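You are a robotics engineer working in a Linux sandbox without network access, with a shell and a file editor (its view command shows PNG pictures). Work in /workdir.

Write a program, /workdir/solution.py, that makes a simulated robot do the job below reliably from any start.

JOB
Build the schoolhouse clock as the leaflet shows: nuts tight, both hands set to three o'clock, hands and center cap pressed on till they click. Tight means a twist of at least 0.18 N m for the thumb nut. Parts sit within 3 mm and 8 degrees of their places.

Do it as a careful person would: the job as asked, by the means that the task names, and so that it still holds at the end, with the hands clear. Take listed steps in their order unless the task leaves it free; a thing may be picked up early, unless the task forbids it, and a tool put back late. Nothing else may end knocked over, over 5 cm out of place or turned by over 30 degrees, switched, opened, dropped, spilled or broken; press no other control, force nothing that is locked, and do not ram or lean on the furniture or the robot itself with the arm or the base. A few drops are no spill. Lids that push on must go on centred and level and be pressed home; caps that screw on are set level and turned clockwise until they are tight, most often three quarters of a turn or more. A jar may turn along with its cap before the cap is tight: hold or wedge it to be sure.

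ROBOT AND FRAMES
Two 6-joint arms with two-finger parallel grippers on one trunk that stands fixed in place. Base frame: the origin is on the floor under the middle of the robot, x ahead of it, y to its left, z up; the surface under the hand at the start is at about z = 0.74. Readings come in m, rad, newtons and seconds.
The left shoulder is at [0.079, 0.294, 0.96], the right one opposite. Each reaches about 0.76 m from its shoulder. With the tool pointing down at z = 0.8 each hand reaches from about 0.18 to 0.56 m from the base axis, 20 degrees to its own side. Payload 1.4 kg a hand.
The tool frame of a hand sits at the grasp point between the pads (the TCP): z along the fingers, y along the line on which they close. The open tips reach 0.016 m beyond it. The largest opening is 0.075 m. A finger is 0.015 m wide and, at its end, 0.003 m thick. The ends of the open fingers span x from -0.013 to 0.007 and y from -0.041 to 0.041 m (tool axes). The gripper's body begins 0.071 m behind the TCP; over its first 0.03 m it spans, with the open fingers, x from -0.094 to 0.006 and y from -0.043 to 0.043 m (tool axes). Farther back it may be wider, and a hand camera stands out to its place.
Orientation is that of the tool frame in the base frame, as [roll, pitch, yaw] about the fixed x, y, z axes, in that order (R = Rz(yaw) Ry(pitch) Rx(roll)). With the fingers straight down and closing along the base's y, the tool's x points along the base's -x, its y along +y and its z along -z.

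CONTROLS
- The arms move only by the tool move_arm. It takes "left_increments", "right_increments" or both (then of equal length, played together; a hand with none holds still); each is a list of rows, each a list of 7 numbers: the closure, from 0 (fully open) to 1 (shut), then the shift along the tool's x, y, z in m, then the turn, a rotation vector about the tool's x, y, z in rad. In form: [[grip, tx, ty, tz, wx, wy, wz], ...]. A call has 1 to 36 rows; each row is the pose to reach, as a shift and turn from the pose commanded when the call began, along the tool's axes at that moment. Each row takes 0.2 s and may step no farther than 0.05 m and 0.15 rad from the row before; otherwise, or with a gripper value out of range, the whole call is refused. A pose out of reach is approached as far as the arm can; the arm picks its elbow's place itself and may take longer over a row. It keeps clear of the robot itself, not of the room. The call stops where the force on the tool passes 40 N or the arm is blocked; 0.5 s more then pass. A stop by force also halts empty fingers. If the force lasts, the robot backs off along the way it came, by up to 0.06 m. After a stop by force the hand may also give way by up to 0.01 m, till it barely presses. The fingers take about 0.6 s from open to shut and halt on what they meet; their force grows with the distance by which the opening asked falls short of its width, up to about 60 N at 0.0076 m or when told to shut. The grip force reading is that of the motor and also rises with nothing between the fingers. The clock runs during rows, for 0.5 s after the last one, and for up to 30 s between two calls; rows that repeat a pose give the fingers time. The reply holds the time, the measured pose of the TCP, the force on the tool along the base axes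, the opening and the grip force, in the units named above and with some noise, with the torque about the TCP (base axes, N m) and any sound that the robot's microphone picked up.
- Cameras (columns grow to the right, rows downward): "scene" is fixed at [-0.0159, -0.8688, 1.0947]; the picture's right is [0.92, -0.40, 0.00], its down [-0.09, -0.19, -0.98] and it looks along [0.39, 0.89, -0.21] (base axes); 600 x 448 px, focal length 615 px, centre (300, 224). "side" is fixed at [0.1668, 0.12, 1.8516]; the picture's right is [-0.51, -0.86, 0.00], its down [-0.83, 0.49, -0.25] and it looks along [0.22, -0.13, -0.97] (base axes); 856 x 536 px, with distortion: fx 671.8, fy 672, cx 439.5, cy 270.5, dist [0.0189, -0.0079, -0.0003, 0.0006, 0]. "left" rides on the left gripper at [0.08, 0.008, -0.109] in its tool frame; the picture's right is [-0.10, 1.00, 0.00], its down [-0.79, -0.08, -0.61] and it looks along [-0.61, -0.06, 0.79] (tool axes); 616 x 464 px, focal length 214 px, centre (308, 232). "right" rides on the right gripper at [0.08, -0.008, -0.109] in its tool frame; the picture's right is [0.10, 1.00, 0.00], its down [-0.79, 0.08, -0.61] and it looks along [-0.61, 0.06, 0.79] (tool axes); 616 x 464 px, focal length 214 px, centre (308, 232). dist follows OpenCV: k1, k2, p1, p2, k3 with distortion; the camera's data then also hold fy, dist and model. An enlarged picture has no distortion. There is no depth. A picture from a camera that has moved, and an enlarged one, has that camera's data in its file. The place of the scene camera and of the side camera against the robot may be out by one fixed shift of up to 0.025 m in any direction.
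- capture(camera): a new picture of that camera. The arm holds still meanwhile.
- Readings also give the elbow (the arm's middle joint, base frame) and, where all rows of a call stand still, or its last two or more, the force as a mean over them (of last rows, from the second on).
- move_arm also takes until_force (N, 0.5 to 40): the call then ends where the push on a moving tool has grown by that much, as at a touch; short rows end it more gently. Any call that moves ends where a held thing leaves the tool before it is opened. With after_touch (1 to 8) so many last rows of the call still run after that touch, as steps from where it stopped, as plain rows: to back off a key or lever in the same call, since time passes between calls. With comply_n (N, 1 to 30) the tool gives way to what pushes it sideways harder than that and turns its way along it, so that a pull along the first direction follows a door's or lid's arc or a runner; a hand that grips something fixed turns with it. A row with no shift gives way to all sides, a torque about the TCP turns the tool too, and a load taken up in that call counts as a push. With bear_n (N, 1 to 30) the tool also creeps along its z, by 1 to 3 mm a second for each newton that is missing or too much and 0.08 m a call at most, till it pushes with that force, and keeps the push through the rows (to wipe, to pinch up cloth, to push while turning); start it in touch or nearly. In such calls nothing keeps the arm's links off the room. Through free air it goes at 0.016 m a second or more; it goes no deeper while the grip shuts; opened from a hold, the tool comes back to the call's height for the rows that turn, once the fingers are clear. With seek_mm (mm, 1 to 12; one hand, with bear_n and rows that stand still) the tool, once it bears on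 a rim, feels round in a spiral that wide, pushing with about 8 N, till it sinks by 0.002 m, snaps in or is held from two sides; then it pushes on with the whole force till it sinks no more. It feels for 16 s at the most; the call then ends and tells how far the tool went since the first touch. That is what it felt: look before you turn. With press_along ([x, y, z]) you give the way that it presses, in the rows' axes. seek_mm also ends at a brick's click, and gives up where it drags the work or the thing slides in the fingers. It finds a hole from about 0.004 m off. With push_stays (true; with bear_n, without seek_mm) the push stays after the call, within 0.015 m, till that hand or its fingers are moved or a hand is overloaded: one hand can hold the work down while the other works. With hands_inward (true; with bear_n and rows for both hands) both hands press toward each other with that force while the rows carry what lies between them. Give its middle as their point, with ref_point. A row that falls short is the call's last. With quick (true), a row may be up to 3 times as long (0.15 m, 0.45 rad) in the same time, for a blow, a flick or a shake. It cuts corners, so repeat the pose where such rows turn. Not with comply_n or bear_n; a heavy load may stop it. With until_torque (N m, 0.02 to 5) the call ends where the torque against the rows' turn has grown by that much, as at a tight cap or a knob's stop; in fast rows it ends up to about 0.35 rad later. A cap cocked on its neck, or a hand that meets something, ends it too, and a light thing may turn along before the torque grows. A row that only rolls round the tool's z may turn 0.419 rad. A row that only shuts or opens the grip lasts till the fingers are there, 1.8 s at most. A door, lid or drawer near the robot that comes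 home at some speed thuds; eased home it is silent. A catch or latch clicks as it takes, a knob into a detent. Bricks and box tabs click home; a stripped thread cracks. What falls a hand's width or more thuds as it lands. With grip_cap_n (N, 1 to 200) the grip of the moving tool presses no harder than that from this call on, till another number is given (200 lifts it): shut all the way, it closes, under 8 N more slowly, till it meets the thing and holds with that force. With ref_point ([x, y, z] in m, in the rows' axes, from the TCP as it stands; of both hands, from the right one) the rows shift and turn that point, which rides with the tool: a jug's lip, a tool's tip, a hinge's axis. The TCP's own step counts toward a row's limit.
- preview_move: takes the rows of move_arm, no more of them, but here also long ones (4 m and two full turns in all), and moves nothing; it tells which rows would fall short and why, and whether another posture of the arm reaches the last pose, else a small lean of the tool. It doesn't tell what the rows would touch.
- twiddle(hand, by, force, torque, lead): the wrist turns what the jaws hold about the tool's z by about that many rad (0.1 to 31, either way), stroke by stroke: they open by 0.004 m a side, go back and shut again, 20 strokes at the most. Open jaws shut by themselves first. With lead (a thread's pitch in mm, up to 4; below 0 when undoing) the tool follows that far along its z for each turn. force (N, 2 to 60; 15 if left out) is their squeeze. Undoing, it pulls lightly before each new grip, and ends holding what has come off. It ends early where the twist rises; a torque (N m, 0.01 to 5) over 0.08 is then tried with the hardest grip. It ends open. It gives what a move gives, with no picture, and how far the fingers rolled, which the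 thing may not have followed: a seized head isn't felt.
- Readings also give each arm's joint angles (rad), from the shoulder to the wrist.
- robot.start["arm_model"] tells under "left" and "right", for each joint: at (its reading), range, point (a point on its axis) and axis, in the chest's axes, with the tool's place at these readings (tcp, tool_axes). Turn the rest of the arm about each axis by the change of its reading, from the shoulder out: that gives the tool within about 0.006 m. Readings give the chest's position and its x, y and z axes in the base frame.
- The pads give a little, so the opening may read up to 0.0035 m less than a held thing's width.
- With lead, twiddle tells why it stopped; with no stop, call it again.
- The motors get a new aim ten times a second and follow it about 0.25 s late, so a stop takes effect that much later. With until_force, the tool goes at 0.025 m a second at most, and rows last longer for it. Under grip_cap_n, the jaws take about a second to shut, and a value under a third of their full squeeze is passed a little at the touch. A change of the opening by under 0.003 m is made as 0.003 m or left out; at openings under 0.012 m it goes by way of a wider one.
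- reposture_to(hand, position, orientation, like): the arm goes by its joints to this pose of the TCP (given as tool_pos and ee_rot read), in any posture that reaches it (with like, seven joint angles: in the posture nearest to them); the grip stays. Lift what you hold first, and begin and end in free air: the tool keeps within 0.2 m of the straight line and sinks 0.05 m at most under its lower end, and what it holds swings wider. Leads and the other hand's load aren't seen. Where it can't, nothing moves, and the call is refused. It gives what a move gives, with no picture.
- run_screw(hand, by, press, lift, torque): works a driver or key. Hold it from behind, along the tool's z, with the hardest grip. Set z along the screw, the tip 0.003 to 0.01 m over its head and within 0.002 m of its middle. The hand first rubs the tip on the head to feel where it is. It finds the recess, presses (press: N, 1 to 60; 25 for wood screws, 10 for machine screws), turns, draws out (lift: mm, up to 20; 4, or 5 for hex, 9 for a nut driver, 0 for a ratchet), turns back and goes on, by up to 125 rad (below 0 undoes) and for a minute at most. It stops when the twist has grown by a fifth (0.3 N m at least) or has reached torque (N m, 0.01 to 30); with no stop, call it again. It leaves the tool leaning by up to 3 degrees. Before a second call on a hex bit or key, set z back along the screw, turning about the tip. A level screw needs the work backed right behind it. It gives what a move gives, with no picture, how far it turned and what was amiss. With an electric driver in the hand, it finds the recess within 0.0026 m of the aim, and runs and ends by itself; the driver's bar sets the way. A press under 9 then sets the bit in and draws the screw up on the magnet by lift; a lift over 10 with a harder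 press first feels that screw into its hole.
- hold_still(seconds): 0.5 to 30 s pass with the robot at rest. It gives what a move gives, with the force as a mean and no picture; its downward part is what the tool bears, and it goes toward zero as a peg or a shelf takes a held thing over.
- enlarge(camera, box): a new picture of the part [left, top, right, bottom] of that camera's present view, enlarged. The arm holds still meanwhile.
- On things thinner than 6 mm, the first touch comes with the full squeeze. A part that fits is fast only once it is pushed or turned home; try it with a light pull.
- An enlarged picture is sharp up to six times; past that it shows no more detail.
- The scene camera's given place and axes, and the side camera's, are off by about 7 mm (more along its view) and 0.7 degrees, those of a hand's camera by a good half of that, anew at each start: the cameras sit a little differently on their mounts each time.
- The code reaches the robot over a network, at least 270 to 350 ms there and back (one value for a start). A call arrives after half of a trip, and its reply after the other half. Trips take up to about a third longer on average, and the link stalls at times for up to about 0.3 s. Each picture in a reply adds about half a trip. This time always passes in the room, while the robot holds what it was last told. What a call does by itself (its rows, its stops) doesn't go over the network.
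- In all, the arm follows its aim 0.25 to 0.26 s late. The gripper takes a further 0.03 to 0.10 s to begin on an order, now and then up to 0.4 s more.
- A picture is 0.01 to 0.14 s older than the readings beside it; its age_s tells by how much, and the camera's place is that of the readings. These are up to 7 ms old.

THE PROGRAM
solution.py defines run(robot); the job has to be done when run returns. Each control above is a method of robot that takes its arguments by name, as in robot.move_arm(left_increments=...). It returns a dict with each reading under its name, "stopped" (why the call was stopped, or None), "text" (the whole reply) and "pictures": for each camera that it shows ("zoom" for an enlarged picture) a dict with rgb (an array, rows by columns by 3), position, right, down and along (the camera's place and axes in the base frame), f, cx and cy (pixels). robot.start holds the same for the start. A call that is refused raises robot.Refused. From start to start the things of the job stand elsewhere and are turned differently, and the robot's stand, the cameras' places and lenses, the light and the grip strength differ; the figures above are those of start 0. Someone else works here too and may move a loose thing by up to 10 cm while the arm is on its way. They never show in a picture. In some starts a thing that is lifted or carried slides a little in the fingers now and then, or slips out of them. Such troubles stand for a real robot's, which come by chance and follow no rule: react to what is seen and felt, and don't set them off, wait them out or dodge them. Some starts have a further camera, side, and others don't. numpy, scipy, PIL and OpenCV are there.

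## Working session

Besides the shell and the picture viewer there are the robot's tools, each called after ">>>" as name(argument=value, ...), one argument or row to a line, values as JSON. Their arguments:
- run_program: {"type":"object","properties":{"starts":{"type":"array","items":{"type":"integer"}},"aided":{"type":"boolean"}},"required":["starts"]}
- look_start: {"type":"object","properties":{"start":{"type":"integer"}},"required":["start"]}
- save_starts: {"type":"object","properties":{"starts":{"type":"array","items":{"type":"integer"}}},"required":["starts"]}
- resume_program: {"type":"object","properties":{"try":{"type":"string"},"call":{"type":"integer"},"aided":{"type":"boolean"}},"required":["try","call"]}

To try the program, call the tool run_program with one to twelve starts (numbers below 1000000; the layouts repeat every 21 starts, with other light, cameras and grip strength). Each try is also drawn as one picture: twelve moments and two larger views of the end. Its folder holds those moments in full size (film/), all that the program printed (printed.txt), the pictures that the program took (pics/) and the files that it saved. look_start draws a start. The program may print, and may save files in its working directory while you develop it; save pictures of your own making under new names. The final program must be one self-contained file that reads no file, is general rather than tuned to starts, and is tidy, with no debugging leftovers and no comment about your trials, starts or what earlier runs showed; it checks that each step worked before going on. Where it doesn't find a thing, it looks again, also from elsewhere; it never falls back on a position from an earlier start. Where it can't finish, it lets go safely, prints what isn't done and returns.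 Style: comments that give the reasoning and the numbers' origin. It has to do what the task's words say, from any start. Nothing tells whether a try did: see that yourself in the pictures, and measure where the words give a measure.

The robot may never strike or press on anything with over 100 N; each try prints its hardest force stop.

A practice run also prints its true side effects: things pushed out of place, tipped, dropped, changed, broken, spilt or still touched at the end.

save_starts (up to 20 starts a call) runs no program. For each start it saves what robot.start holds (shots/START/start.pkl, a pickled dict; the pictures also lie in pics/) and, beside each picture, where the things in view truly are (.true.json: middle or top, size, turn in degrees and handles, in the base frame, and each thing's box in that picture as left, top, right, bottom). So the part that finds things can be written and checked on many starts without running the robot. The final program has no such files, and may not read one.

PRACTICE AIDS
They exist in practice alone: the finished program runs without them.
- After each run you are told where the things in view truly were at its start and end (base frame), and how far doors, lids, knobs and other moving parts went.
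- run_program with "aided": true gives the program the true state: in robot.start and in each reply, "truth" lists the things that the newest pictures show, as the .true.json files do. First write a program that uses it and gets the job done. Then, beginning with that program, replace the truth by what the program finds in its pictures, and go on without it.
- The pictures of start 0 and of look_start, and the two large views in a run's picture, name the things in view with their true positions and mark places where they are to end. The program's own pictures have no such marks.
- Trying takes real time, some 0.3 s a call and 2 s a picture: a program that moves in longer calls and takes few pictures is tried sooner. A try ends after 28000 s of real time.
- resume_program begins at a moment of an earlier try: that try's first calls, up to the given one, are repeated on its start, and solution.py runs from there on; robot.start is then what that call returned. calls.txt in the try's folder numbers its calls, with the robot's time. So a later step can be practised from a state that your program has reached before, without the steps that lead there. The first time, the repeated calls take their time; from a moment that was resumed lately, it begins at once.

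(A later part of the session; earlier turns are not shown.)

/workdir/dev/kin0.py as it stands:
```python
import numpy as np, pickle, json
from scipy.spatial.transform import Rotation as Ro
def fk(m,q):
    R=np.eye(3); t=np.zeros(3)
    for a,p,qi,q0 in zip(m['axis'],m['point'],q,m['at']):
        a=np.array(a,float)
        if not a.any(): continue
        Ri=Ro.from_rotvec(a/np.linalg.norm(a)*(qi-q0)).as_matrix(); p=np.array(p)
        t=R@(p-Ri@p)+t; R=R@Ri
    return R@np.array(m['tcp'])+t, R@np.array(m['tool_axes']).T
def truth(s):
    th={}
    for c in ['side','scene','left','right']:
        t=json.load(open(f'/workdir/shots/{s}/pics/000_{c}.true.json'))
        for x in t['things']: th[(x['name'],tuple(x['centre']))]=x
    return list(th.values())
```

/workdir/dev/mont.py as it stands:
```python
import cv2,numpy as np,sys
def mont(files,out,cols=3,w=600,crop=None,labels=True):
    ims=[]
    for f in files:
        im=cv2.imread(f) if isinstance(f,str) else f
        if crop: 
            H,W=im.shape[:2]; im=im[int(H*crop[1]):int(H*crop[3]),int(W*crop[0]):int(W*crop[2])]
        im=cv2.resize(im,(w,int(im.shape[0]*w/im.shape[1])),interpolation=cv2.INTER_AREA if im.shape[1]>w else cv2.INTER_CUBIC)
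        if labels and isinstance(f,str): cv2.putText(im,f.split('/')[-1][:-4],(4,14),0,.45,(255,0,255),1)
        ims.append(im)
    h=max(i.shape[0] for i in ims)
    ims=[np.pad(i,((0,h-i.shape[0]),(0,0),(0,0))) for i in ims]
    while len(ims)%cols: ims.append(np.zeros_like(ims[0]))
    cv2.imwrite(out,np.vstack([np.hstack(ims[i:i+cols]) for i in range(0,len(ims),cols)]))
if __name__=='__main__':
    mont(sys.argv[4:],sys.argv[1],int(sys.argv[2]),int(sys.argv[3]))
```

View /workdir/tmp/a.png

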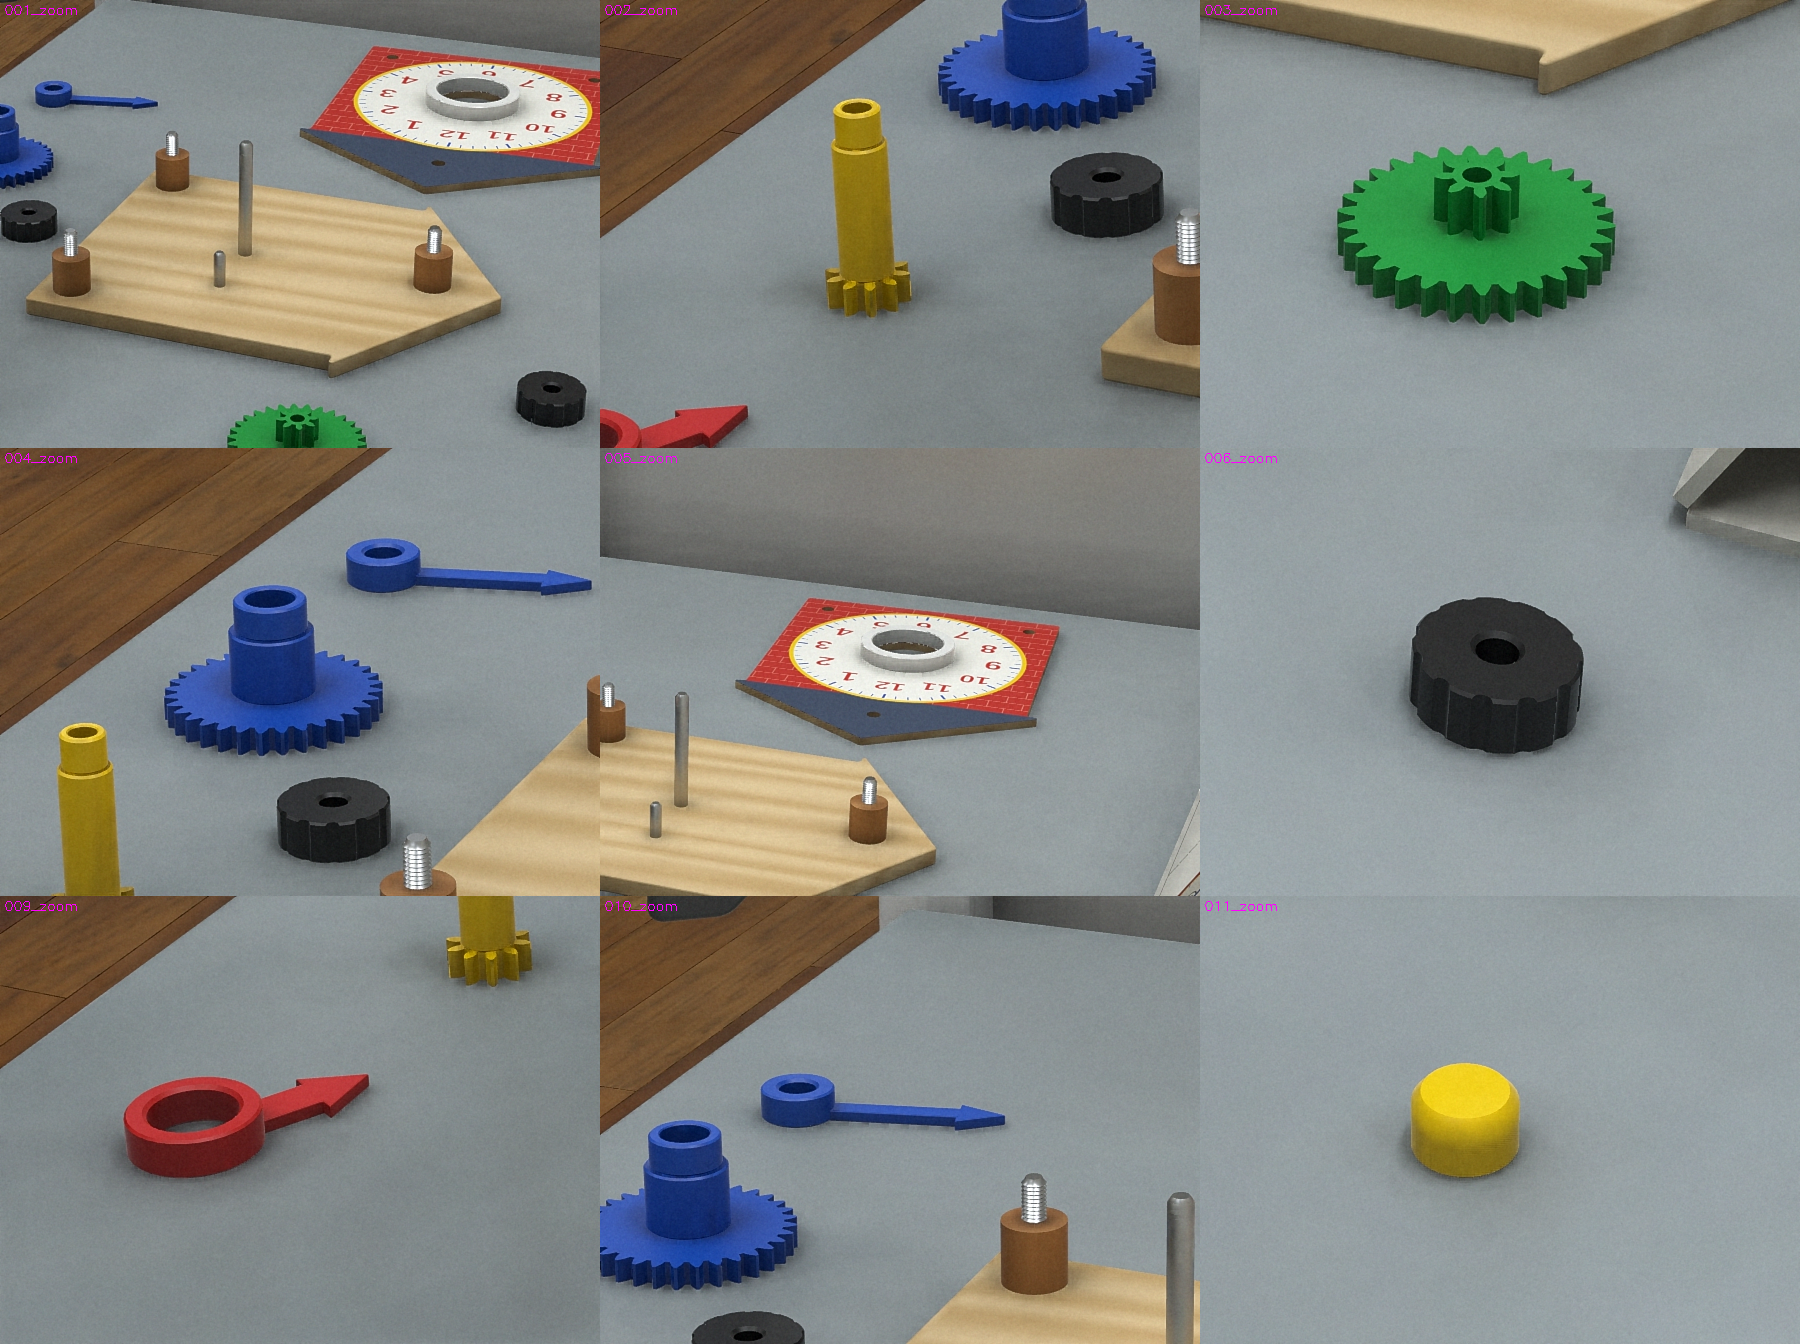

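```bash
cd /workdir; P=runs/004_start5/pics; python3 dev/mont.py tmp/a.png 2 856 $P/01{2,6,4,5}_zoom.png $P/02{0,1}_zoom.png
```

```text
(no output)
```

View /workdir/tmp/a.png

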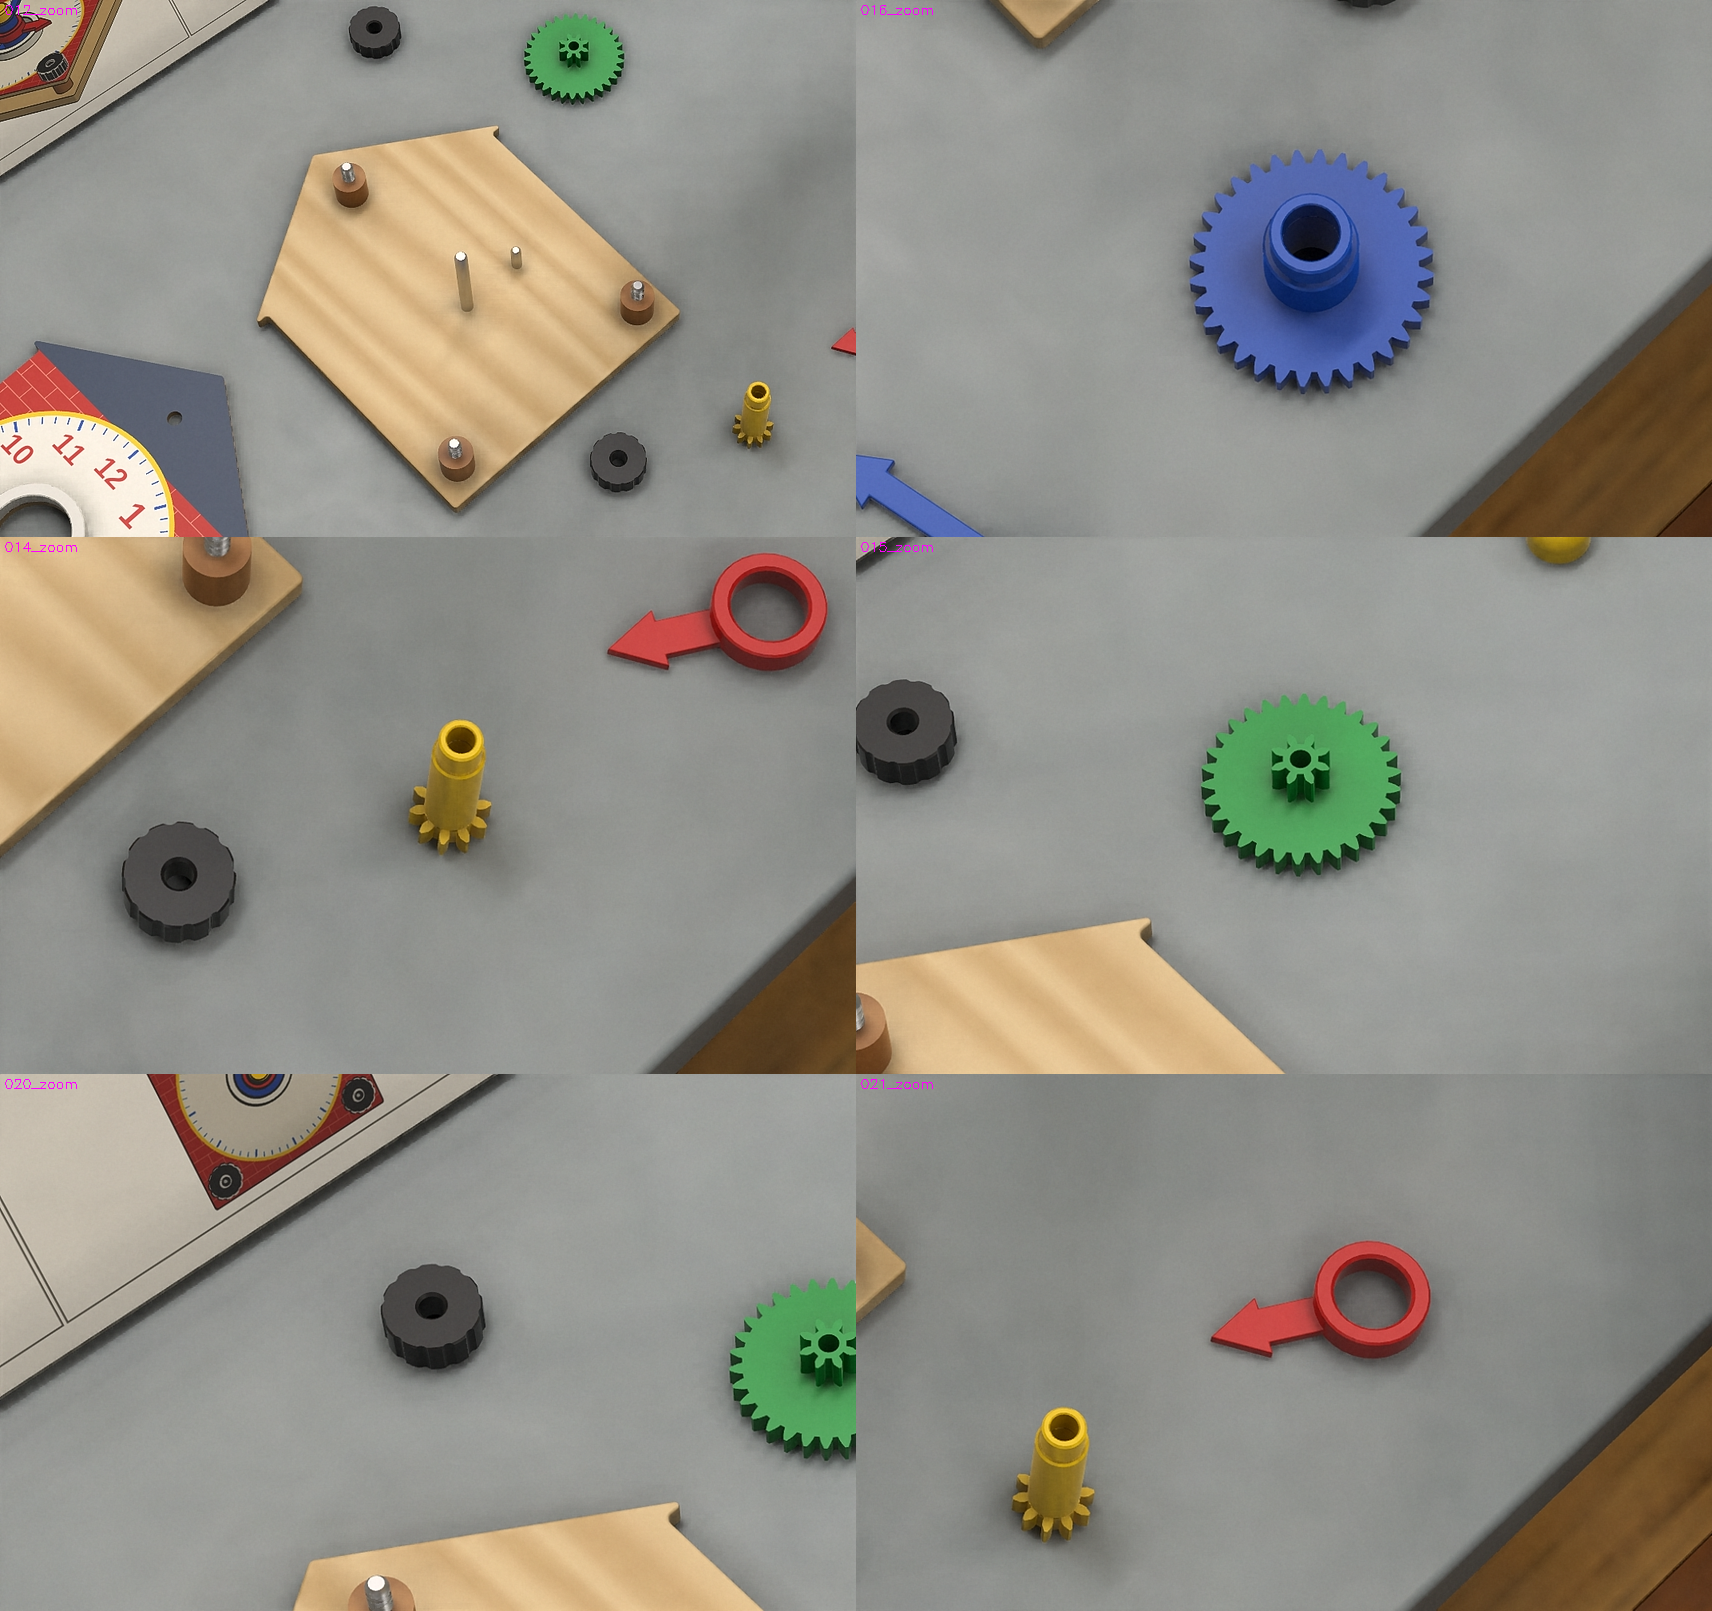

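```bash
cd /workdir; python3 - <<'E'
import sys; sys.path.insert(0,'dev')
from kin0 import *
from mont import mont
np.set_printoptions(precision=3,suppress=True,linewidth=170)
ims=[]
for s in range(21):
    st=pickle.load(open(f'shots/{s}/start.pkl','rb'))
    o=f'{s} '
    for h in ('left','right'):
        p=st['pictures'][h]; R=Ro.from_euler('xyz',st[h+'_ee_rot']).as_matrix()
        o+=f"{p['rgb'].shape[:2]} f{p['f']} {'D' if 'dist' in p else ''} {R.T@(p['position']-st[h+'_tool_pos'])} {R.T@p['along']} " if h=='left' else f"f{p['f']} {'D' if 'dist' in p else ''}"
    p=st['pictures']['scene']; o+=f" scene {p['position']} f{p['f']} {p['rgb'].shape[:2]} {'D' if 'dist' in p else ''}"
    print(o)
    ims.append(p['rgb'][:,:,::-1].copy())
mont(ims[:20],'tmp/a.png',5,360)
E
```

```text
0 (464, 616) f213.9  [ 0.08   0.008 -0.11 ] [-0.612 -0.06   0.789] f213.9  scene [-0.016 -0.869  1.095] f615.4 (448, 600) 
1 (464, 616) f213.9  [ 0.08   0.007 -0.11 ] [-0.609 -0.058  0.791] f213.9  scene [-0.225 -1.04   1.123] f615.4 (448, 600) 
2 (464, 616) f213.9  [ 0.081  0.008 -0.11 ] [-0.609 -0.061  0.791] f213.9  scene [ 0.378 -0.928  1.126] f615.4 (448, 600) 
3 (464, 616) f213.9  [ 0.08   0.008 -0.11 ] [-0.609 -0.057  0.791] f213.9  scene [ 0.106 -0.847  1.075] f615.4 (448, 600) 
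4 (464, 616) f213.9  [ 0.081  0.008 -0.11 ] [-0.61  -0.059  0.79 ] f213.9  scene [-0.033 -0.984  1.238] f615.4 (448, 600) 
5 (464, 616) f213.9  [ 0.081  0.008 -0.11 ] [-0.61  -0.058  0.791] f213.9  scene [ 0.153 -0.768  1.126] f615.4 (448, 600) 
6 (464, 616) f213.9  [ 0.08   0.007 -0.11 ] [-0.611 -0.062  0.789] f213.9  scene [ 0.128 -0.758  1.149] f615.4 (448, 600) 
7 (464, 616) f213.9  [ 0.081  0.009 -0.11 ] [-0.609 -0.059  0.791] f213.9  scene [ 0.157 -0.781  1.129] f570.1 (448, 600) 
8 (464, 616) f213.9  [ 0.081  0.008 -0.11 ] [-0.611 -0.059  0.789] f213.9  scene [ 0.456 -1.186  1.383] f615.4 (448, 600) 
9 (464, 616) f213.9  [ 0.08   0.008 -0.11 ] [-0.609 -0.06   0.791] f213.9  scene [ 0.513 -0.91   1.069] f615.4 (448, 600) 
10 (464, 616) f213.9  [ 0.08   0.008 -0.11 ] [-0.608 -0.061  0.792] f213.9  scene [ 0.03  -0.616  1.169] f569.7 (448, 600) 
11 (464, 616) f213.9  [ 0.079  0.008 -0.11 ] [-0.61 -0.06  0.79] f213.9  scene [ 0.283 -0.688  1.05 ] f572.9 (448, 600) 
12 (464, 616) f213.9  [ 0.081  0.007 -0.11 ] [-0.609 -0.058  0.791] f213.9  scene [ 0.047 -0.71   1.126] f588.9 (448, 600) 
13 (464, 616) f213.9  [ 0.08   0.007 -0.11 ] [-0.61  -0.059  0.79 ] f213.9  scene [ 0.229 -0.939  1.291] f615.4 (448, 600) 
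14 (464, 616) f213.9  [ 0.08   0.007 -0.11 ] [-0.608 -0.058  0.792] f213.9  scene [ 0.287 -0.721  1.125] f592.7 (448, 600) 
15 (464, 616) f213.9  [ 0.08   0.009 -0.11 ] [-0.609 -0.059  0.791] f213.9  scene [ 0.359 -0.707  1.039] f578.4 (448, 600) 
16 (464, 616) f213.9  [ 0.081  0.008 -0.11 ] [-0.608 -0.059  0.792] f213.9  scene [ 0.467 -0.911  1.157] f615.4 (448, 600) 
17 (464, 616) f213.9  [ 0.08   0.007 -0.11 ] [-0.608 -0.059  0.792] f213.9  scene [ 0.141 -0.862  1.058] f615.4 (448, 600) 
18 (464, 616) f213.9  [ 0.079  0.008 -0.11 ] [-0.608 -0.06   0.792] f213.9  scene [ 0.625 -0.718  1.25 ] f544.5 (448, 600) 
19 (464, 616) f213.9  [ 0.08   0.008 -0.11 ] [-0.609 -0.057  0.791] f213.9  scene [ 0.698 -0.865  1.192] f615.4 (448, 600) 
20 (464, 616) f213.9  [ 0.08   0.009 -0.11 ] [-0.609 -0.059  0.791] f213.9  scene [ 0.525 -0.728  1.276] f514.6 (448, 600) 
```

View /workdir/tmp/a.png

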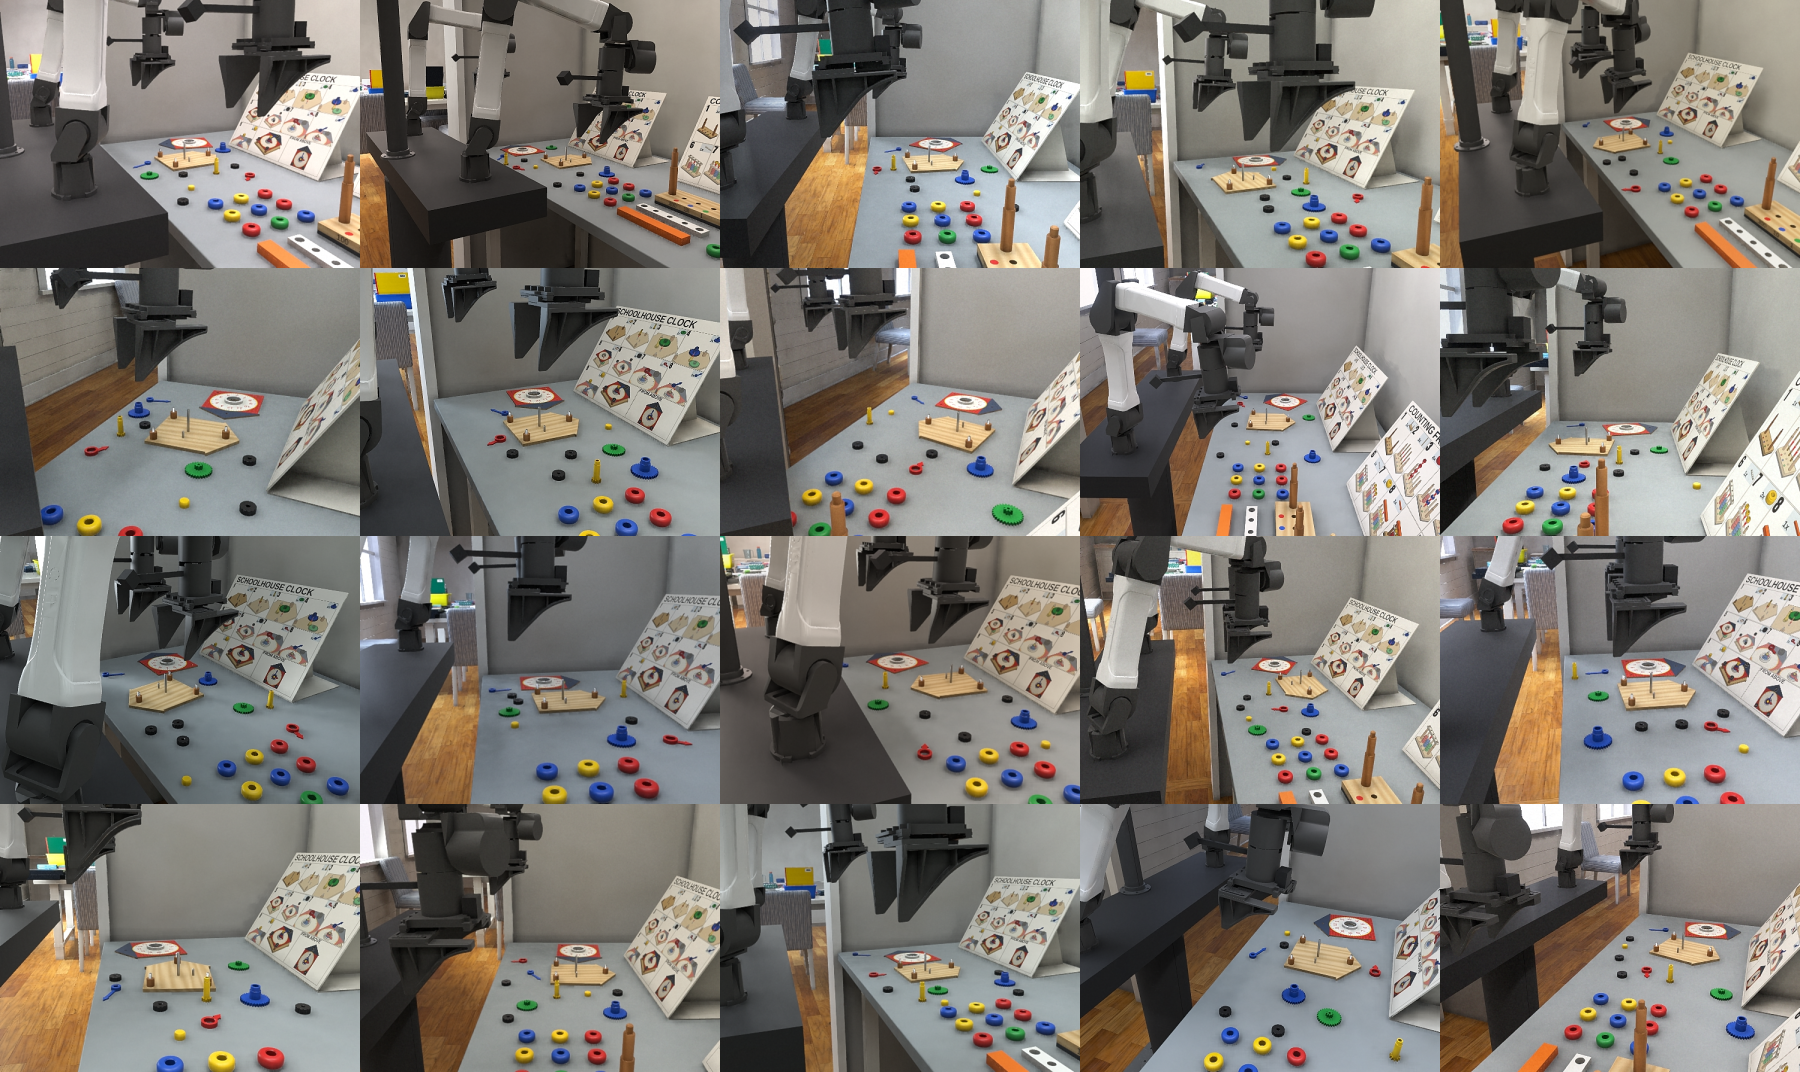

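```bash
cd /workdir; cat > dev/b0.py <<'E'
import numpy as np, time, pickle, cv2
from scipy.spatial.transform import Rotation
np.set_printoptions(precision=4,suppress=True,linewidth=170)
def rot(v): return Rotation.from_rotvec(v).as_matrix()
def rotvec(R): return Rotation.from_matrix(R).as_rotvec()
def rz(a): return rot([0,0,a])
def ry(a): return rot([0,a,0])
DOWN=np.diag([-1.,1,-1])
def pose(R,p):
    T=np.eye(4); T[:3,:3]=R; T[:3,3]=p; return T
inv=np.linalg.inv
LOG=[]
class Arm:
    def __init__(s,robot,side):
        s.robot=robot; s.side=side; s.r=robot.start; s.cmd=s.T.copy(); s.grip=0.
    @property
    def T(s): return pose(Rotation.from_euler('xyz',s.r[s.side+'_ee_rot']).as_matrix(),s.r[s.side+'_tool_pos'])
    def rows(s,D,grip=None,step=.03,turn=.12,hold=0,**kw):
        g=s.grip if grip is None else grip
        w=rotvec(D[:3,:3]); t=D[:3,3]
        n=min(36-hold,max(1,int(np.ceil(max(np.linalg.norm(t)/step,np.linalg.norm(w)/turn)))))
        rows=[[g,*(t*k/n),*(w*k/n)] for k in range(1,n+1)]
        rows+=[rows[-1]]*hold
        s.r=s.robot.move_arm(**{s.side+'_increments':[[float(x) for x in r] for r in rows]},**kw)
        s.cmd=s.cmd@D; s.grip=g
        LOG.append(dict(kind='move',side=s.side,cmd=s.cmd.copy(),r={k:v for k,v in s.r.items() if k!='pictures'}))
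        return s.r
    def to(s,T,**kw): return s.rows(inv(s.cmd)@T,**kw)
    def err(s):
        T=s.T
        return np.round((T[:3,3]-s.cmd[:3,3])*1e3,1), np.round(np.degrees(rotvec(T[:3,:3]@s.cmd[:3,:3].T)),2)
    def shot(s,box=None,tag='',cam=None):
        cam=cam or s.side
        r=s.robot.enlarge(camera=cam,box=[int(b) for b in box]) if box is not None else s.robot.capture(camera=cam)
        p=r['pictures']['zoom' if box is not None else cam]
        LOG.append(dict(kind='pic',side=s.side,cam=cam,tag=tag,pic=p,box=box,r={k:v for k,v in s.r.items() if k!='pictures'},truth=r.get('truth'),keys=list(r)))
        return p
def save(): pickle.dump(LOG,open('log.pkl','wb'))
def thing(robot,name,r=None):
    return [t for t in (r or robot.start)['truth'] if t['name']==name]
E
cat > solution.py <<'E'
exec(open('/workdir/dev/b0.py').read())
def run(robot):
    L=Arm(robot,'left'); R=Arm(robot,'right')
    c=np.array(thing(robot,'clock back')[0]['centre'])
    t0=time.time()
    L.to(pose(DOWN,[c[0],c[1],.87]),hold=2); print(L.err(),time.time()-t0)
    L.shot(); L.shot([205,150,411,305],'fing')
    for g in (.3,.6,.8,1.):
        L.rows(np.eye(4),grip=g,hold=2); print(g,L.r['left_gripper_width'],L.r['left_grip_force']); L.shot([205,170,411,325],'fing')
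    L.rows(np.eye(4),grip=0,hold=2)
    # small steps
    for ax in range(3):
        for d in [1]*6+[-1]*8+[1]*2:
            v=np.zeros(3); v[ax]=d*.001
            a=L.T
            L.to(pose(L.cmd[:3,:3],L.cmd[:3,3]+v))
            print('step',ax,d,np.round((L.T-a)[:3,3]*1e3,1),*L.err(),L.r['left_ft_force'])
    print(time.time()-t0,L.r['time_s'])
    for dx,dy,z,yaw,tilt in [(0,0,.87,0,0),(.05,0,.87,0,0),(.05,0,.87,1,0),(.05,0,.87,-1,0),(.05,0,.87,-2,0),(.05,.05,.95,0,0),(.1,-.05,.87,0,0),(.1,0,.87,0,-.4),(.0,0,.9,0,-.6),(-.05,-.1,.9,0,0),(0,0,.87,0,0)]:
        L.to(pose(rz(yaw)@ry(tilt)@DOWN,[c[0]+dx,c[1]+dy,z]),hold=2); print(*L.err(),L.r['left_ft_force'],L.r['left_joint angles'],L.r['stopped'])
        L.shot([102,40,514,350],'back')
    print(time.time()-t0,L.r['time_s']); print(L.r['text']); print(LOG[-1]['keys'])
    save()
E
```

```text
(no output)
```

>>> run_program(
  starts=[9],
  aided=true,
)

```text
start 9: the program ran to its end; ended at 98 s after 82 calls; force stops 0; side effects: none; picture: runs/005_start9/film.png
truly, at the start (base frame, m): clock back middle [0.353, 0.117, 0.77], turned 86.0 degrees; minute gear middle [0.475, -0.014, 0.763], turned -121.0 degrees; double gear middle [0.581, 0.095, 0.747], turned 78.0 degrees; hour gear middle [0.378, -0.125, 0.755], turned -176.0 degrees; clock dial middle [0.501, 0.335, 0.746], turned -74.0 degrees; thumb nut middle [0.477, -0.092, 0.745], turned -38.0 degrees; thumb nut middle [0.513, 0.068, 0.745], turned -1.0 degrees; thumb nut middle [0.297, -0.065, 0.745], turned 179.0 degrees; short hour hand middle [0.389, -0.026, 0.744], turned 90.0 degrees; long minute hand middle [0.3, 0.367, 0.744], turned 114.0 degrees; center cap middle [0.647, -0.156, 0.745], turned 45.0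 degrees; top bar middle [0.3, -0.5, 0.748], turned -90.0 degrees; red bead middle [0.315, -0.348, 0.748], turned -90.0 degrees; middle beam middle [0.365, -0.5, 0.746], turned -90.0 degrees; green bead middle [0.381, -0.348, 0.748], turned -90.0 degrees; yellow bead middle [0.315, -0.282, 0.748], turned -90.0 degrees
truly, at the end (base frame, m): clock back middle [0.353, 0.117, 0.77], turned 86.0 degrees; minute gear middle [0.475, -0.014, 0.763], turned -121.0 degrees; double gear middle [0.581, 0.095, 0.747], turned 78.0 degrees; hour gear middle [0.378, -0.125, 0.755], turned -176.0 degrees; clock dial middle [0.501, 0.335, 0.746], turned -74.0 degrees; thumb nut middle [0.477, -0.092, 0.745], turned -38.0 degrees; thumb nut middle [0.513, 0.068, 0.745], turned -1.0 degrees; thumb nut middle [0.297, -0.065, 0.745], turned 179.0 degrees; short hour hand middle [0.389, -0.026, 0.744], turned 90.0 degrees; long minute hand middle [0.3, 0.367, 0.744], turned 114.0 degrees; center cap middle [0.647, -0.156, 0.745], turned 45.0 degrees; top bar middle [0.3, -0.5, 0.748], turned -90.0 degrees; red bead middle [0.315, -0.348, 0.748], turned -90.0 degrees; middle beam middle [0.365, -0.5, 0.746], turned -90.0 degrees; green bead middle [0.381, -0.348, 0.748], turned -90.0 degrees; yellow bead middle [0.315, -0.282, 0.748], turned -90.0 degrees
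0.7 0.6 0.8] [-0.02  0.11  0.09] [1.8, -0.7, 0.8]
step 2 -1 [0. 0. 0.] [0.7 0.6 1.8] [-0.02  0.11  0.09] [1.0, -1.1, 0.9]
step 2 -1 [-0.3 -0.1 -1.2] [0.4 0.5 1.6] [-0.02  0.11  0.02] [1.3, -0.2, 0.5]
step 2 1 [0.  0.2 0. ] [0.4 0.7 0.6] [-0.02  0.17  0.09] [-0.1, -0.4, 0.9]
step 2 1 [-0.1  0.   0.1] [ 0.3  0.7 -0.3] [-0.02  0.17  0.09] [-1.2, 0.5, -1.2]
28.443306922912598 62.9
[ 0.3  0.7 -0.3] [-0.02  0.17  0.09] [0.1, 0.4, 0.3] [0.496, 0.496, 0.0, 1.648, 1.002, 1.569, 0.496] None
[-3.1 -0.5  5.6] [-0.2  -0.4   0.32] [-2.1, 1.0, -0.3] [0.445, 0.641, 0.0, 1.395, 1.1, 1.571, 0.45] None
[-0.9 -1.9 -3.2] [ 0.23  0.57 -0.31] [1.6, -1.7, 0.9] [0.384, 0.55, 0.0, 1.576, 1.028, 1.571, 1.379] None
[ 1.2  1.5 -2.7] [0.03 0.27 0.83] [2.6, -0.4, -0.6] [0.534, 0.672, 0.0, 1.375, 1.1, 1.569, -0.452] None
[ 0.8  2.2 -3.9] [0.4  0.61 0.71] [2.9, -0.9, -0.4] [0.597, 0.548, 0.0, 1.583, 1.025, 1.571, -1.391] None
[-1.2 -0.3 -5.9] [ 0.15  0.8  -0.38] [-0.7, 0.4, -0.7] [0.333, 0.555, 0.0, 1.257, 1.342, 1.567, 0.326] None
[4.1 2.5 4.3] [-0.55 -0.69 -0.09] [1.1, 0.5, 0.4] [0.48, 1.0, 0.0, 0.761, 1.365, 1.567, 0.478] None
[-1.4 -1.5 -5.2] [0.08 0.74 0.01] [4.8, -3.7, 0.5] [0.464, 0.517, 0.0, 1.637, 0.639, 1.742, 0.435] None
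[-0.8  0.2 -1.7] [ 0.27  0.8  -0.14] [1.3, -0.6, -0.5] [0.66, 0.047, 0.0, 2.159, 0.452, 1.92, 0.569] None
[2.  2.1 1.4] [ 0.15 -0.52  0.21] [-1.0, 2.7, -0.2] [0.773, 0.531, 0.0, 1.463, 1.143, 1.578, 0.777] None
[ 0.9  0.3 -4.1] [0.66 0.4  0.38] [2.3, -1.4, -0.2] [0.497, 0.511, 0.0, 1.642, 1.0, 1.58, 0.504] None
47.02209138870239 96.9
time_s: 96.9
left_tool_pos: [0.3539, 0.1173, 0.8659]
left_ee_rot: [3.13, -0.007, -3.135]
left_ft_force: [2.3, -1.4, -0.2]
left_mean force: [2.78, -1.66, 0.2]
left_wrist_torque: [0.08, -0.02, 0.0]
left_gripper_width: 0.075
left_grip_force: 0.0
left_joint angles: [0.497, 0.511, 0.0, 1.642, 1.0, 1.58, 0.504]
left_elbow: [0.1911, 0.2289, 1.1901]
right_tool_pos: [0.2862, -0.4291, 0.9753]
right_ee_rot: [-3.129, 0.0, 3.138]
right_ft_force: [0.2, -0.4, 0.3]
right_mean force: [-0.09, -0.15, -0.05]
right_wrist_torque: [-0.01, 0.02, -0.01]
right_gripper_width: 0.075
right_grip_force: 0.1
right_joint angles: [-0.44, 0.098, 0.0, 1.742, 1.297, 1.581, -0.436]
right_elbow: [0.1021, -0.3201, 1.2229]
left joints allow a turn about the tool's z of: [2.618, -1.571]
chest position: [-0.0, -0.0, 0.96]
chest axes: [[1.0, 0.0, 0.0], [0.0, 1.0, 0.0], [0.0, 0.0, 1.0]]
['stopped', 'text', '1.50 times; it has an f, cx and cy of its own', 'truth', 'pictures']
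```

```bash
cd /workdir; cat runs/005_start9/printed.txt; P=runs/005_start9/pics; ls $P | grep png | tr '\n' ' '; python3 dev/mont.py tmp/a.png 3 616 $(ls $P/*zoom.png | sed -n '1p;3p;5p;6p;7p;9p')
```

```text
(array([-0.3,  0.5,  3.1]), array([-0.38,  0.  , -0.21])) 0.7824897766113281
0.3 0.053 0.1
0.6 0.0299 0.0
0.8 0.015 0.1
1.0 0.0 41.2
step 0 1 [ 0.2  0.4 -0.2] [ 0.4 -0.5  2. ] [-0.21 -0.29  0.21] [-2.6, 1.9, -1.0]
step 0 1 [0.  0.  0.1] [-0.6 -0.5  2.1] [-0.21 -0.29  0.21] [-1.9, 0.6, 0.1]
step 0 1 [ 0.6  0.7 -0.1] [-1.   0.2  2. ] [-0.2  -0.34  0.32] [-1.8, 0.8, -1.1]
step 0 1 [ 0.8 -0.1 -0.4] [-1.2  0.1  1.6] [-0.2  -0.34  0.32] [-3.6, 2.5, 0.1]
step 0 1 [ 1.4 -0.4 -0.1] [-0.8 -0.3  1.5] [-0.2  -0.34  0.32] [0.2, -0.5, -0.2]
step 0 1 [ 0.9 -0.7  0.3] [-0.9 -1.   1.8] [-0.32 -0.4   0.32] [-1.4, 1.8, -0.1]
step 0 -1 [0.1 0.  0. ] [ 0.2 -1.   1.8] [-0.32 -0.4   0.32] [-3.0, 0.7, -0.3]
step 0 -1 [ 0.  -0.3  0.1] [ 1.2 -1.3  1.9] [-0.32 -0.52  0.32] [0.5, -0.3, 0.1]
step 0 -1 [-1.6  0.3 -1.6] [ 0.6 -1.   0.3] [-0.21 -0.17  0.21] [2.6, -2.2, 0.9]
step 0 -1 [-0.2  0.2 -0.2] [ 1.4 -0.8  0.1] [-0.21 -0.17  0.21] [0.4, -0.3, 0.8]
step 0 -1 [-1.4  0.8 -1.1] [ 1. -0. -1.] [0.03 0.11 0.21] [1.7, -1.0, 1.3]
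step 0 -1 [-1.3  0.2 -0.5] [ 0.7  0.2 -1.5] [0.09 0.17 0.21] [2.1, -0.2, 0.1]
step 0 -1 [-1.8  1.  -1.3] [-0.1  1.2 -2.8] [0.21 0.46 0.21] [2.4, -1.3, 0.2]
step 0 -1 [-1.   0.3 -0.9] [-0.1  1.5 -3.7] [0.26 0.57 0.2 ] [2.6, -0.8, -0.1]
step 0 1 [0.1 0.4 0. ] [-1.   1.9 -3.7] [0.26 0.69 0.2 ] [0.9, -1.5, -0.1]
step 0 1 [-0.3 -0.3  0. ] [-2.3  1.6 -3.7] [0.26 0.69 0.2 ] [-1.1, 0.8, -0.2]
step 1 1 [0.1 0.2 0.2] [-2.2  0.8 -3.5] [0.26 0.69 0.2 ] [-0.5, -0.2, -0.3]
step 1 1 [ 0.7  0.4 -0.2] [-1.5  0.2 -3.7] [0.26 0.57 0.32] [0.8, 0.6, 0.8]
step 1 1 [0.3 0.5 0.1] [-1.2 -0.3 -3.6] [0.26 0.57 0.2 ] [1.8, -1.9, -0.8]
step 1 1 [-0.1  0.5 -0.1] [-1.3 -0.8 -3.7] [0.26 0.69 0.2 ] [-1.0, -0.8, -0.1]
step 1 1 [0.7 1.  0.2] [-0.6 -0.8 -3.5] [0.26 0.57 0.2 ] [1.1, -1.8, -0.1]
step 1 1 [0.2 0.4 0. ] [-0.4 -1.4 -3.5] [0.26 0.57 0.2 ] [1.7, -1.3, 0.0]
step 1 -1 [-1.3  0.7 -0.3] [-1.7  0.3 -3.8] [0.26 0.69 0.2 ] [2.2, -1.5, 1.1]
step 1 -1 [-0.4 -0.4  0. ] [-2.1  0.9 -3.8] [0.26 0.8  0.09] [1.1, -0.9, -0.5]
step 1 -1 [-0.4 -0.4 -0.2] [-2.5  1.5 -4. ] [0.43 0.8  0.09] [-0.1, 0.8, -0.4]
step 1 -1 [-0.1 -0.5  0.1] [-2.6  2.  -3.9] [ 0.32  0.8  -0.04] [-0.7, 0.0, -0.5]
step 1 -1 [ 0.1 -0.2  0.2] [-2.5  2.8 -3.7] [0.32 0.74 0.03] [-0.5, 1.1, -0.4]
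step 1 -1 [ 2.5 -1.6  2. ] [ 0.   2.2 -1.7] [0.09 0.29 0.03] [-1.1, 1.6, -0.8]
step 1 -1 [-0.9 -1.5  0. ] [-0.9  1.7 -1.7] [0.09 0.29 0.03] [-1.5, 2.4, -0.6]
step 1 -1 [ 0.1 -0.1  0. ] [-0.8  2.6 -1.7] [0.09 0.29 0.03] [-0.6, 1.9, -0.5]
step 1 1 [0.1 0.  0.1] [-0.7  1.6 -1.6] [0.09 0.17 0.03] [0.8, -0.2, 0.4]
step 1 1 [0.  0.1 0. ] [-0.7  0.7 -1.6] [0.09 0.17 0.03] [-0.3, -0.4, -0.4]
step 2 1 [-0.1  0.1  0.1] [-0.8  0.8 -2.5] [0.09 0.29 0.03] [-0.1, 0.5, -0.2]
step 2 1 [0.1 0.2 0. ] [-0.7  1.  -3.5] [0.09 0.29 0.03] [-1.5, 0.1, -1.0]
step 2 1 [-0.2  0.1  0.9] [-0.9  1.1 -3.6] [ 0.21  0.4  -0.03] [-1.0, 0.3, -0.3]
step 2 1 [ 0.1 -0.3  0.8] [-0.8  0.8 -3.8] [ 0.21  0.52 -0.03] [-1.1, 0.3, -0.2]
step 2 1 [-0.5  0.5  0.3] [-1.3  1.3 -4.5] [ 0.21  0.63 -0.04] [-1.3, 0.8, -1.7]
step 2 1 [0.  0.9 0.8] [-1.3  2.2 -4.7] [0.32 0.75 0.09] [-0.3, 0.3, -1.1]
step 2 -1 [-0.4 -1.2  0. ] [-1.7  1.  -3.7] [ 0.32  0.63 -0.04] [2.3, -1.1, -0.3]
step 2 -1 [ 0.5  0.2 -0.2] [-1.2  1.2 -2.9] [ 0.21  0.63 -0.04] [0.1, -0.4, -0.1]
step 2 -1 [-0.1  0.   0. ] [-1.3  1.2 -1.9] [ 0.32  0.63 -0.04] [-0.6, 1.4, -0.2]
step 2 -1 [0.5 0.2 0.1] [-0.8  1.4 -0.8] [0.21 0.52 0.09] [-0.1, 0.1, 0.4]
step 2 -1 [ 1.6 -0.8 -0.4] [ 0.8  0.6 -0.2] [-0.02  0.11  0.09] [1.9, -0.2, 0.9]
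step 2 -1 [-0.1  0.   0. ] [0.7 0.6 0.8] [-0.02  0.11  0.09] [1.8, -0.7, 0.8]
step 2 -1 [0. 0. 0.] [0.7 0.6 1.8] [-0.02  0.11  0.09] [1.0, -1.1, 0.9]
step 2 -1 [-0.3 -0.1 -1.2] [0.4 0.5 1.6] [-0.02  0.11  0.02] [1.3, -0.2, 0.5]
step 2 1 [0.  0.2 0. ] [0.4 0.7 0.6] [-0.02  0.17  0.09] [-0.1, -0.4, 0.9]
step 2 1 [-0.1  0.   0.1] [ 0.3  0.7 -0.3] [-0.02  0.17  0.09] [-1.2, 0.5, -1.2]
28.443306922912598 62.9
[ 0.3  0.7 -0.3] [-0.02  0.17  0.09] [0.1, 0.4, 0.3] [0.496, 0.496, 0.0, 1.648, 1.002, 1.569, 0.496] None
[-3.1 -0.5  5.6] [-0.2  -0.4   0.32] [-2.1, 1.0, -0.3] [0.445, 0.641, 0.0, 1.395, 1.1, 1.571, 0.45] None
[-0.9 -1.9 -3.2] [ 0.23  0.57 -0.31] [1.6, -1.7, 0.9] [0.384, 0.55, 0.0, 1.576, 1.028, 1.571, 1.379] None
[ 1.2  1.5 -2.7] [0.03 0.27 0.83] [2.6, -0.4, -0.6] [0.534, 0.672, 0.0, 1.375, 1.1, 1.569, -0.452] None
[ 0.8  2.2 -3.9] [0.4  0.61 0.71] [2.9, -0.9, -0.4] [0.597, 0.548, 0.0, 1.583, 1.025, 1.571, -1.391] None
[-1.2 -0.3 -5.9] [ 0.15  0.8  -0.38] [-0.7, 0.4, -0.7] [0.333, 0.555, 0.0, 1.257, 1.342, 1.567, 0.326] None
[4.1 2.5 4.3] [-0.55 -0.69 -0.09] [1.1, 0.5, 0.4] [0.48, 1.0, 0.0, 0.761, 1.365, 1.567, 0.478] None
[-1.4 -1.5 -5.2] [0.08 0.74 0.01] [4.8, -3.7, 0.5] [0.464, 0.517, 0.0, 1.637, 0.639, 1.742, 0.435] None
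[-0.8  0.2 -1.7] [ 0.27  0.8  -0.14] [1.3, -0.6, -0.5] [0.66, 0.047, 0.0, 2.159, 0.452, 1.92, 0.569] None
[2.  2.1 1.4] [ 0.15 -0.52  0.21] [-1.0, 2.7, -0.2] [0.773, 0.531, 0.0, 1.463, 1.143, 1.578, 0.777] None
[ 0.9  0.3 -4.1] [0.66 0.4  0.38] [2.3, -1.4, -0.2] [0.497, 0.511, 0.0, 1.642, 1.0, 1.58, 0.504] None
47.02209138870239 96.9
time_s: 96.9
left_tool_pos: [0.3539, 0.1173, 0.8659]
left_ee_rot: [3.13, -0.007, -3.135]
left_ft_force: [2.3, -1.4, -0.2]
left_mean force: [2.78, -1.66, 0.2]
left_wrist_torque: [0.08, -0.02, 0.0]
left_gripper_width: 0.075
left_grip_force: 0.0
left_joint angles: [0.497, 0.511, 0.0, 1.642, 1.0, 1.58, 0.504]
left_elbow: [0.1911, 0.2289, 1.1901]
right_tool_pos: [0.2862, -0.4291, 0.9753]
right_ee_rot: [-3.129, 0.0, 3.138]
right_ft_force: [0.2, -0.4, 0.3]
right_mean force: [-0.09, -0.15, -0.05]
right_wrist_torque: [-0.01, 0.02, -0.01]
right_gripper_width: 0.075
right_grip_force: 0.1
right_joint angles: [-0.44, 0.098, 0.0, 1.742, 1.297, 1.581, -0.436]
right_elbow: [0.1021, -0.3201, 1.2229]
left joints allow a turn about the tool's z of: [2.618, -1.571]
chest position: [-0.0, -0.0, 0.96]
chest axes: [[1.0, 0.0, 0.0], [0.0, 1.0, 0.0], [0.0, 0.0, 1.0]]
['stopped', 'text', '1.50 times; it has an f, cx and cy of its own', 'truth', 'pictures']
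000_left.png 000_right.png 000_scene.png 000_side.png 002_left.png 003_zoom.png 005_zoom.png 008_zoom.png 010_zoom.png 012_zoom.png 073_zoom.png 076_zoom.png 078_zoom.png 081_zoom.png 083_zoom.png 086_zoom.png 088_zoom.png 091_zoom.png 093_zoom.png 096_zoom.png 098_zoom.png 
```

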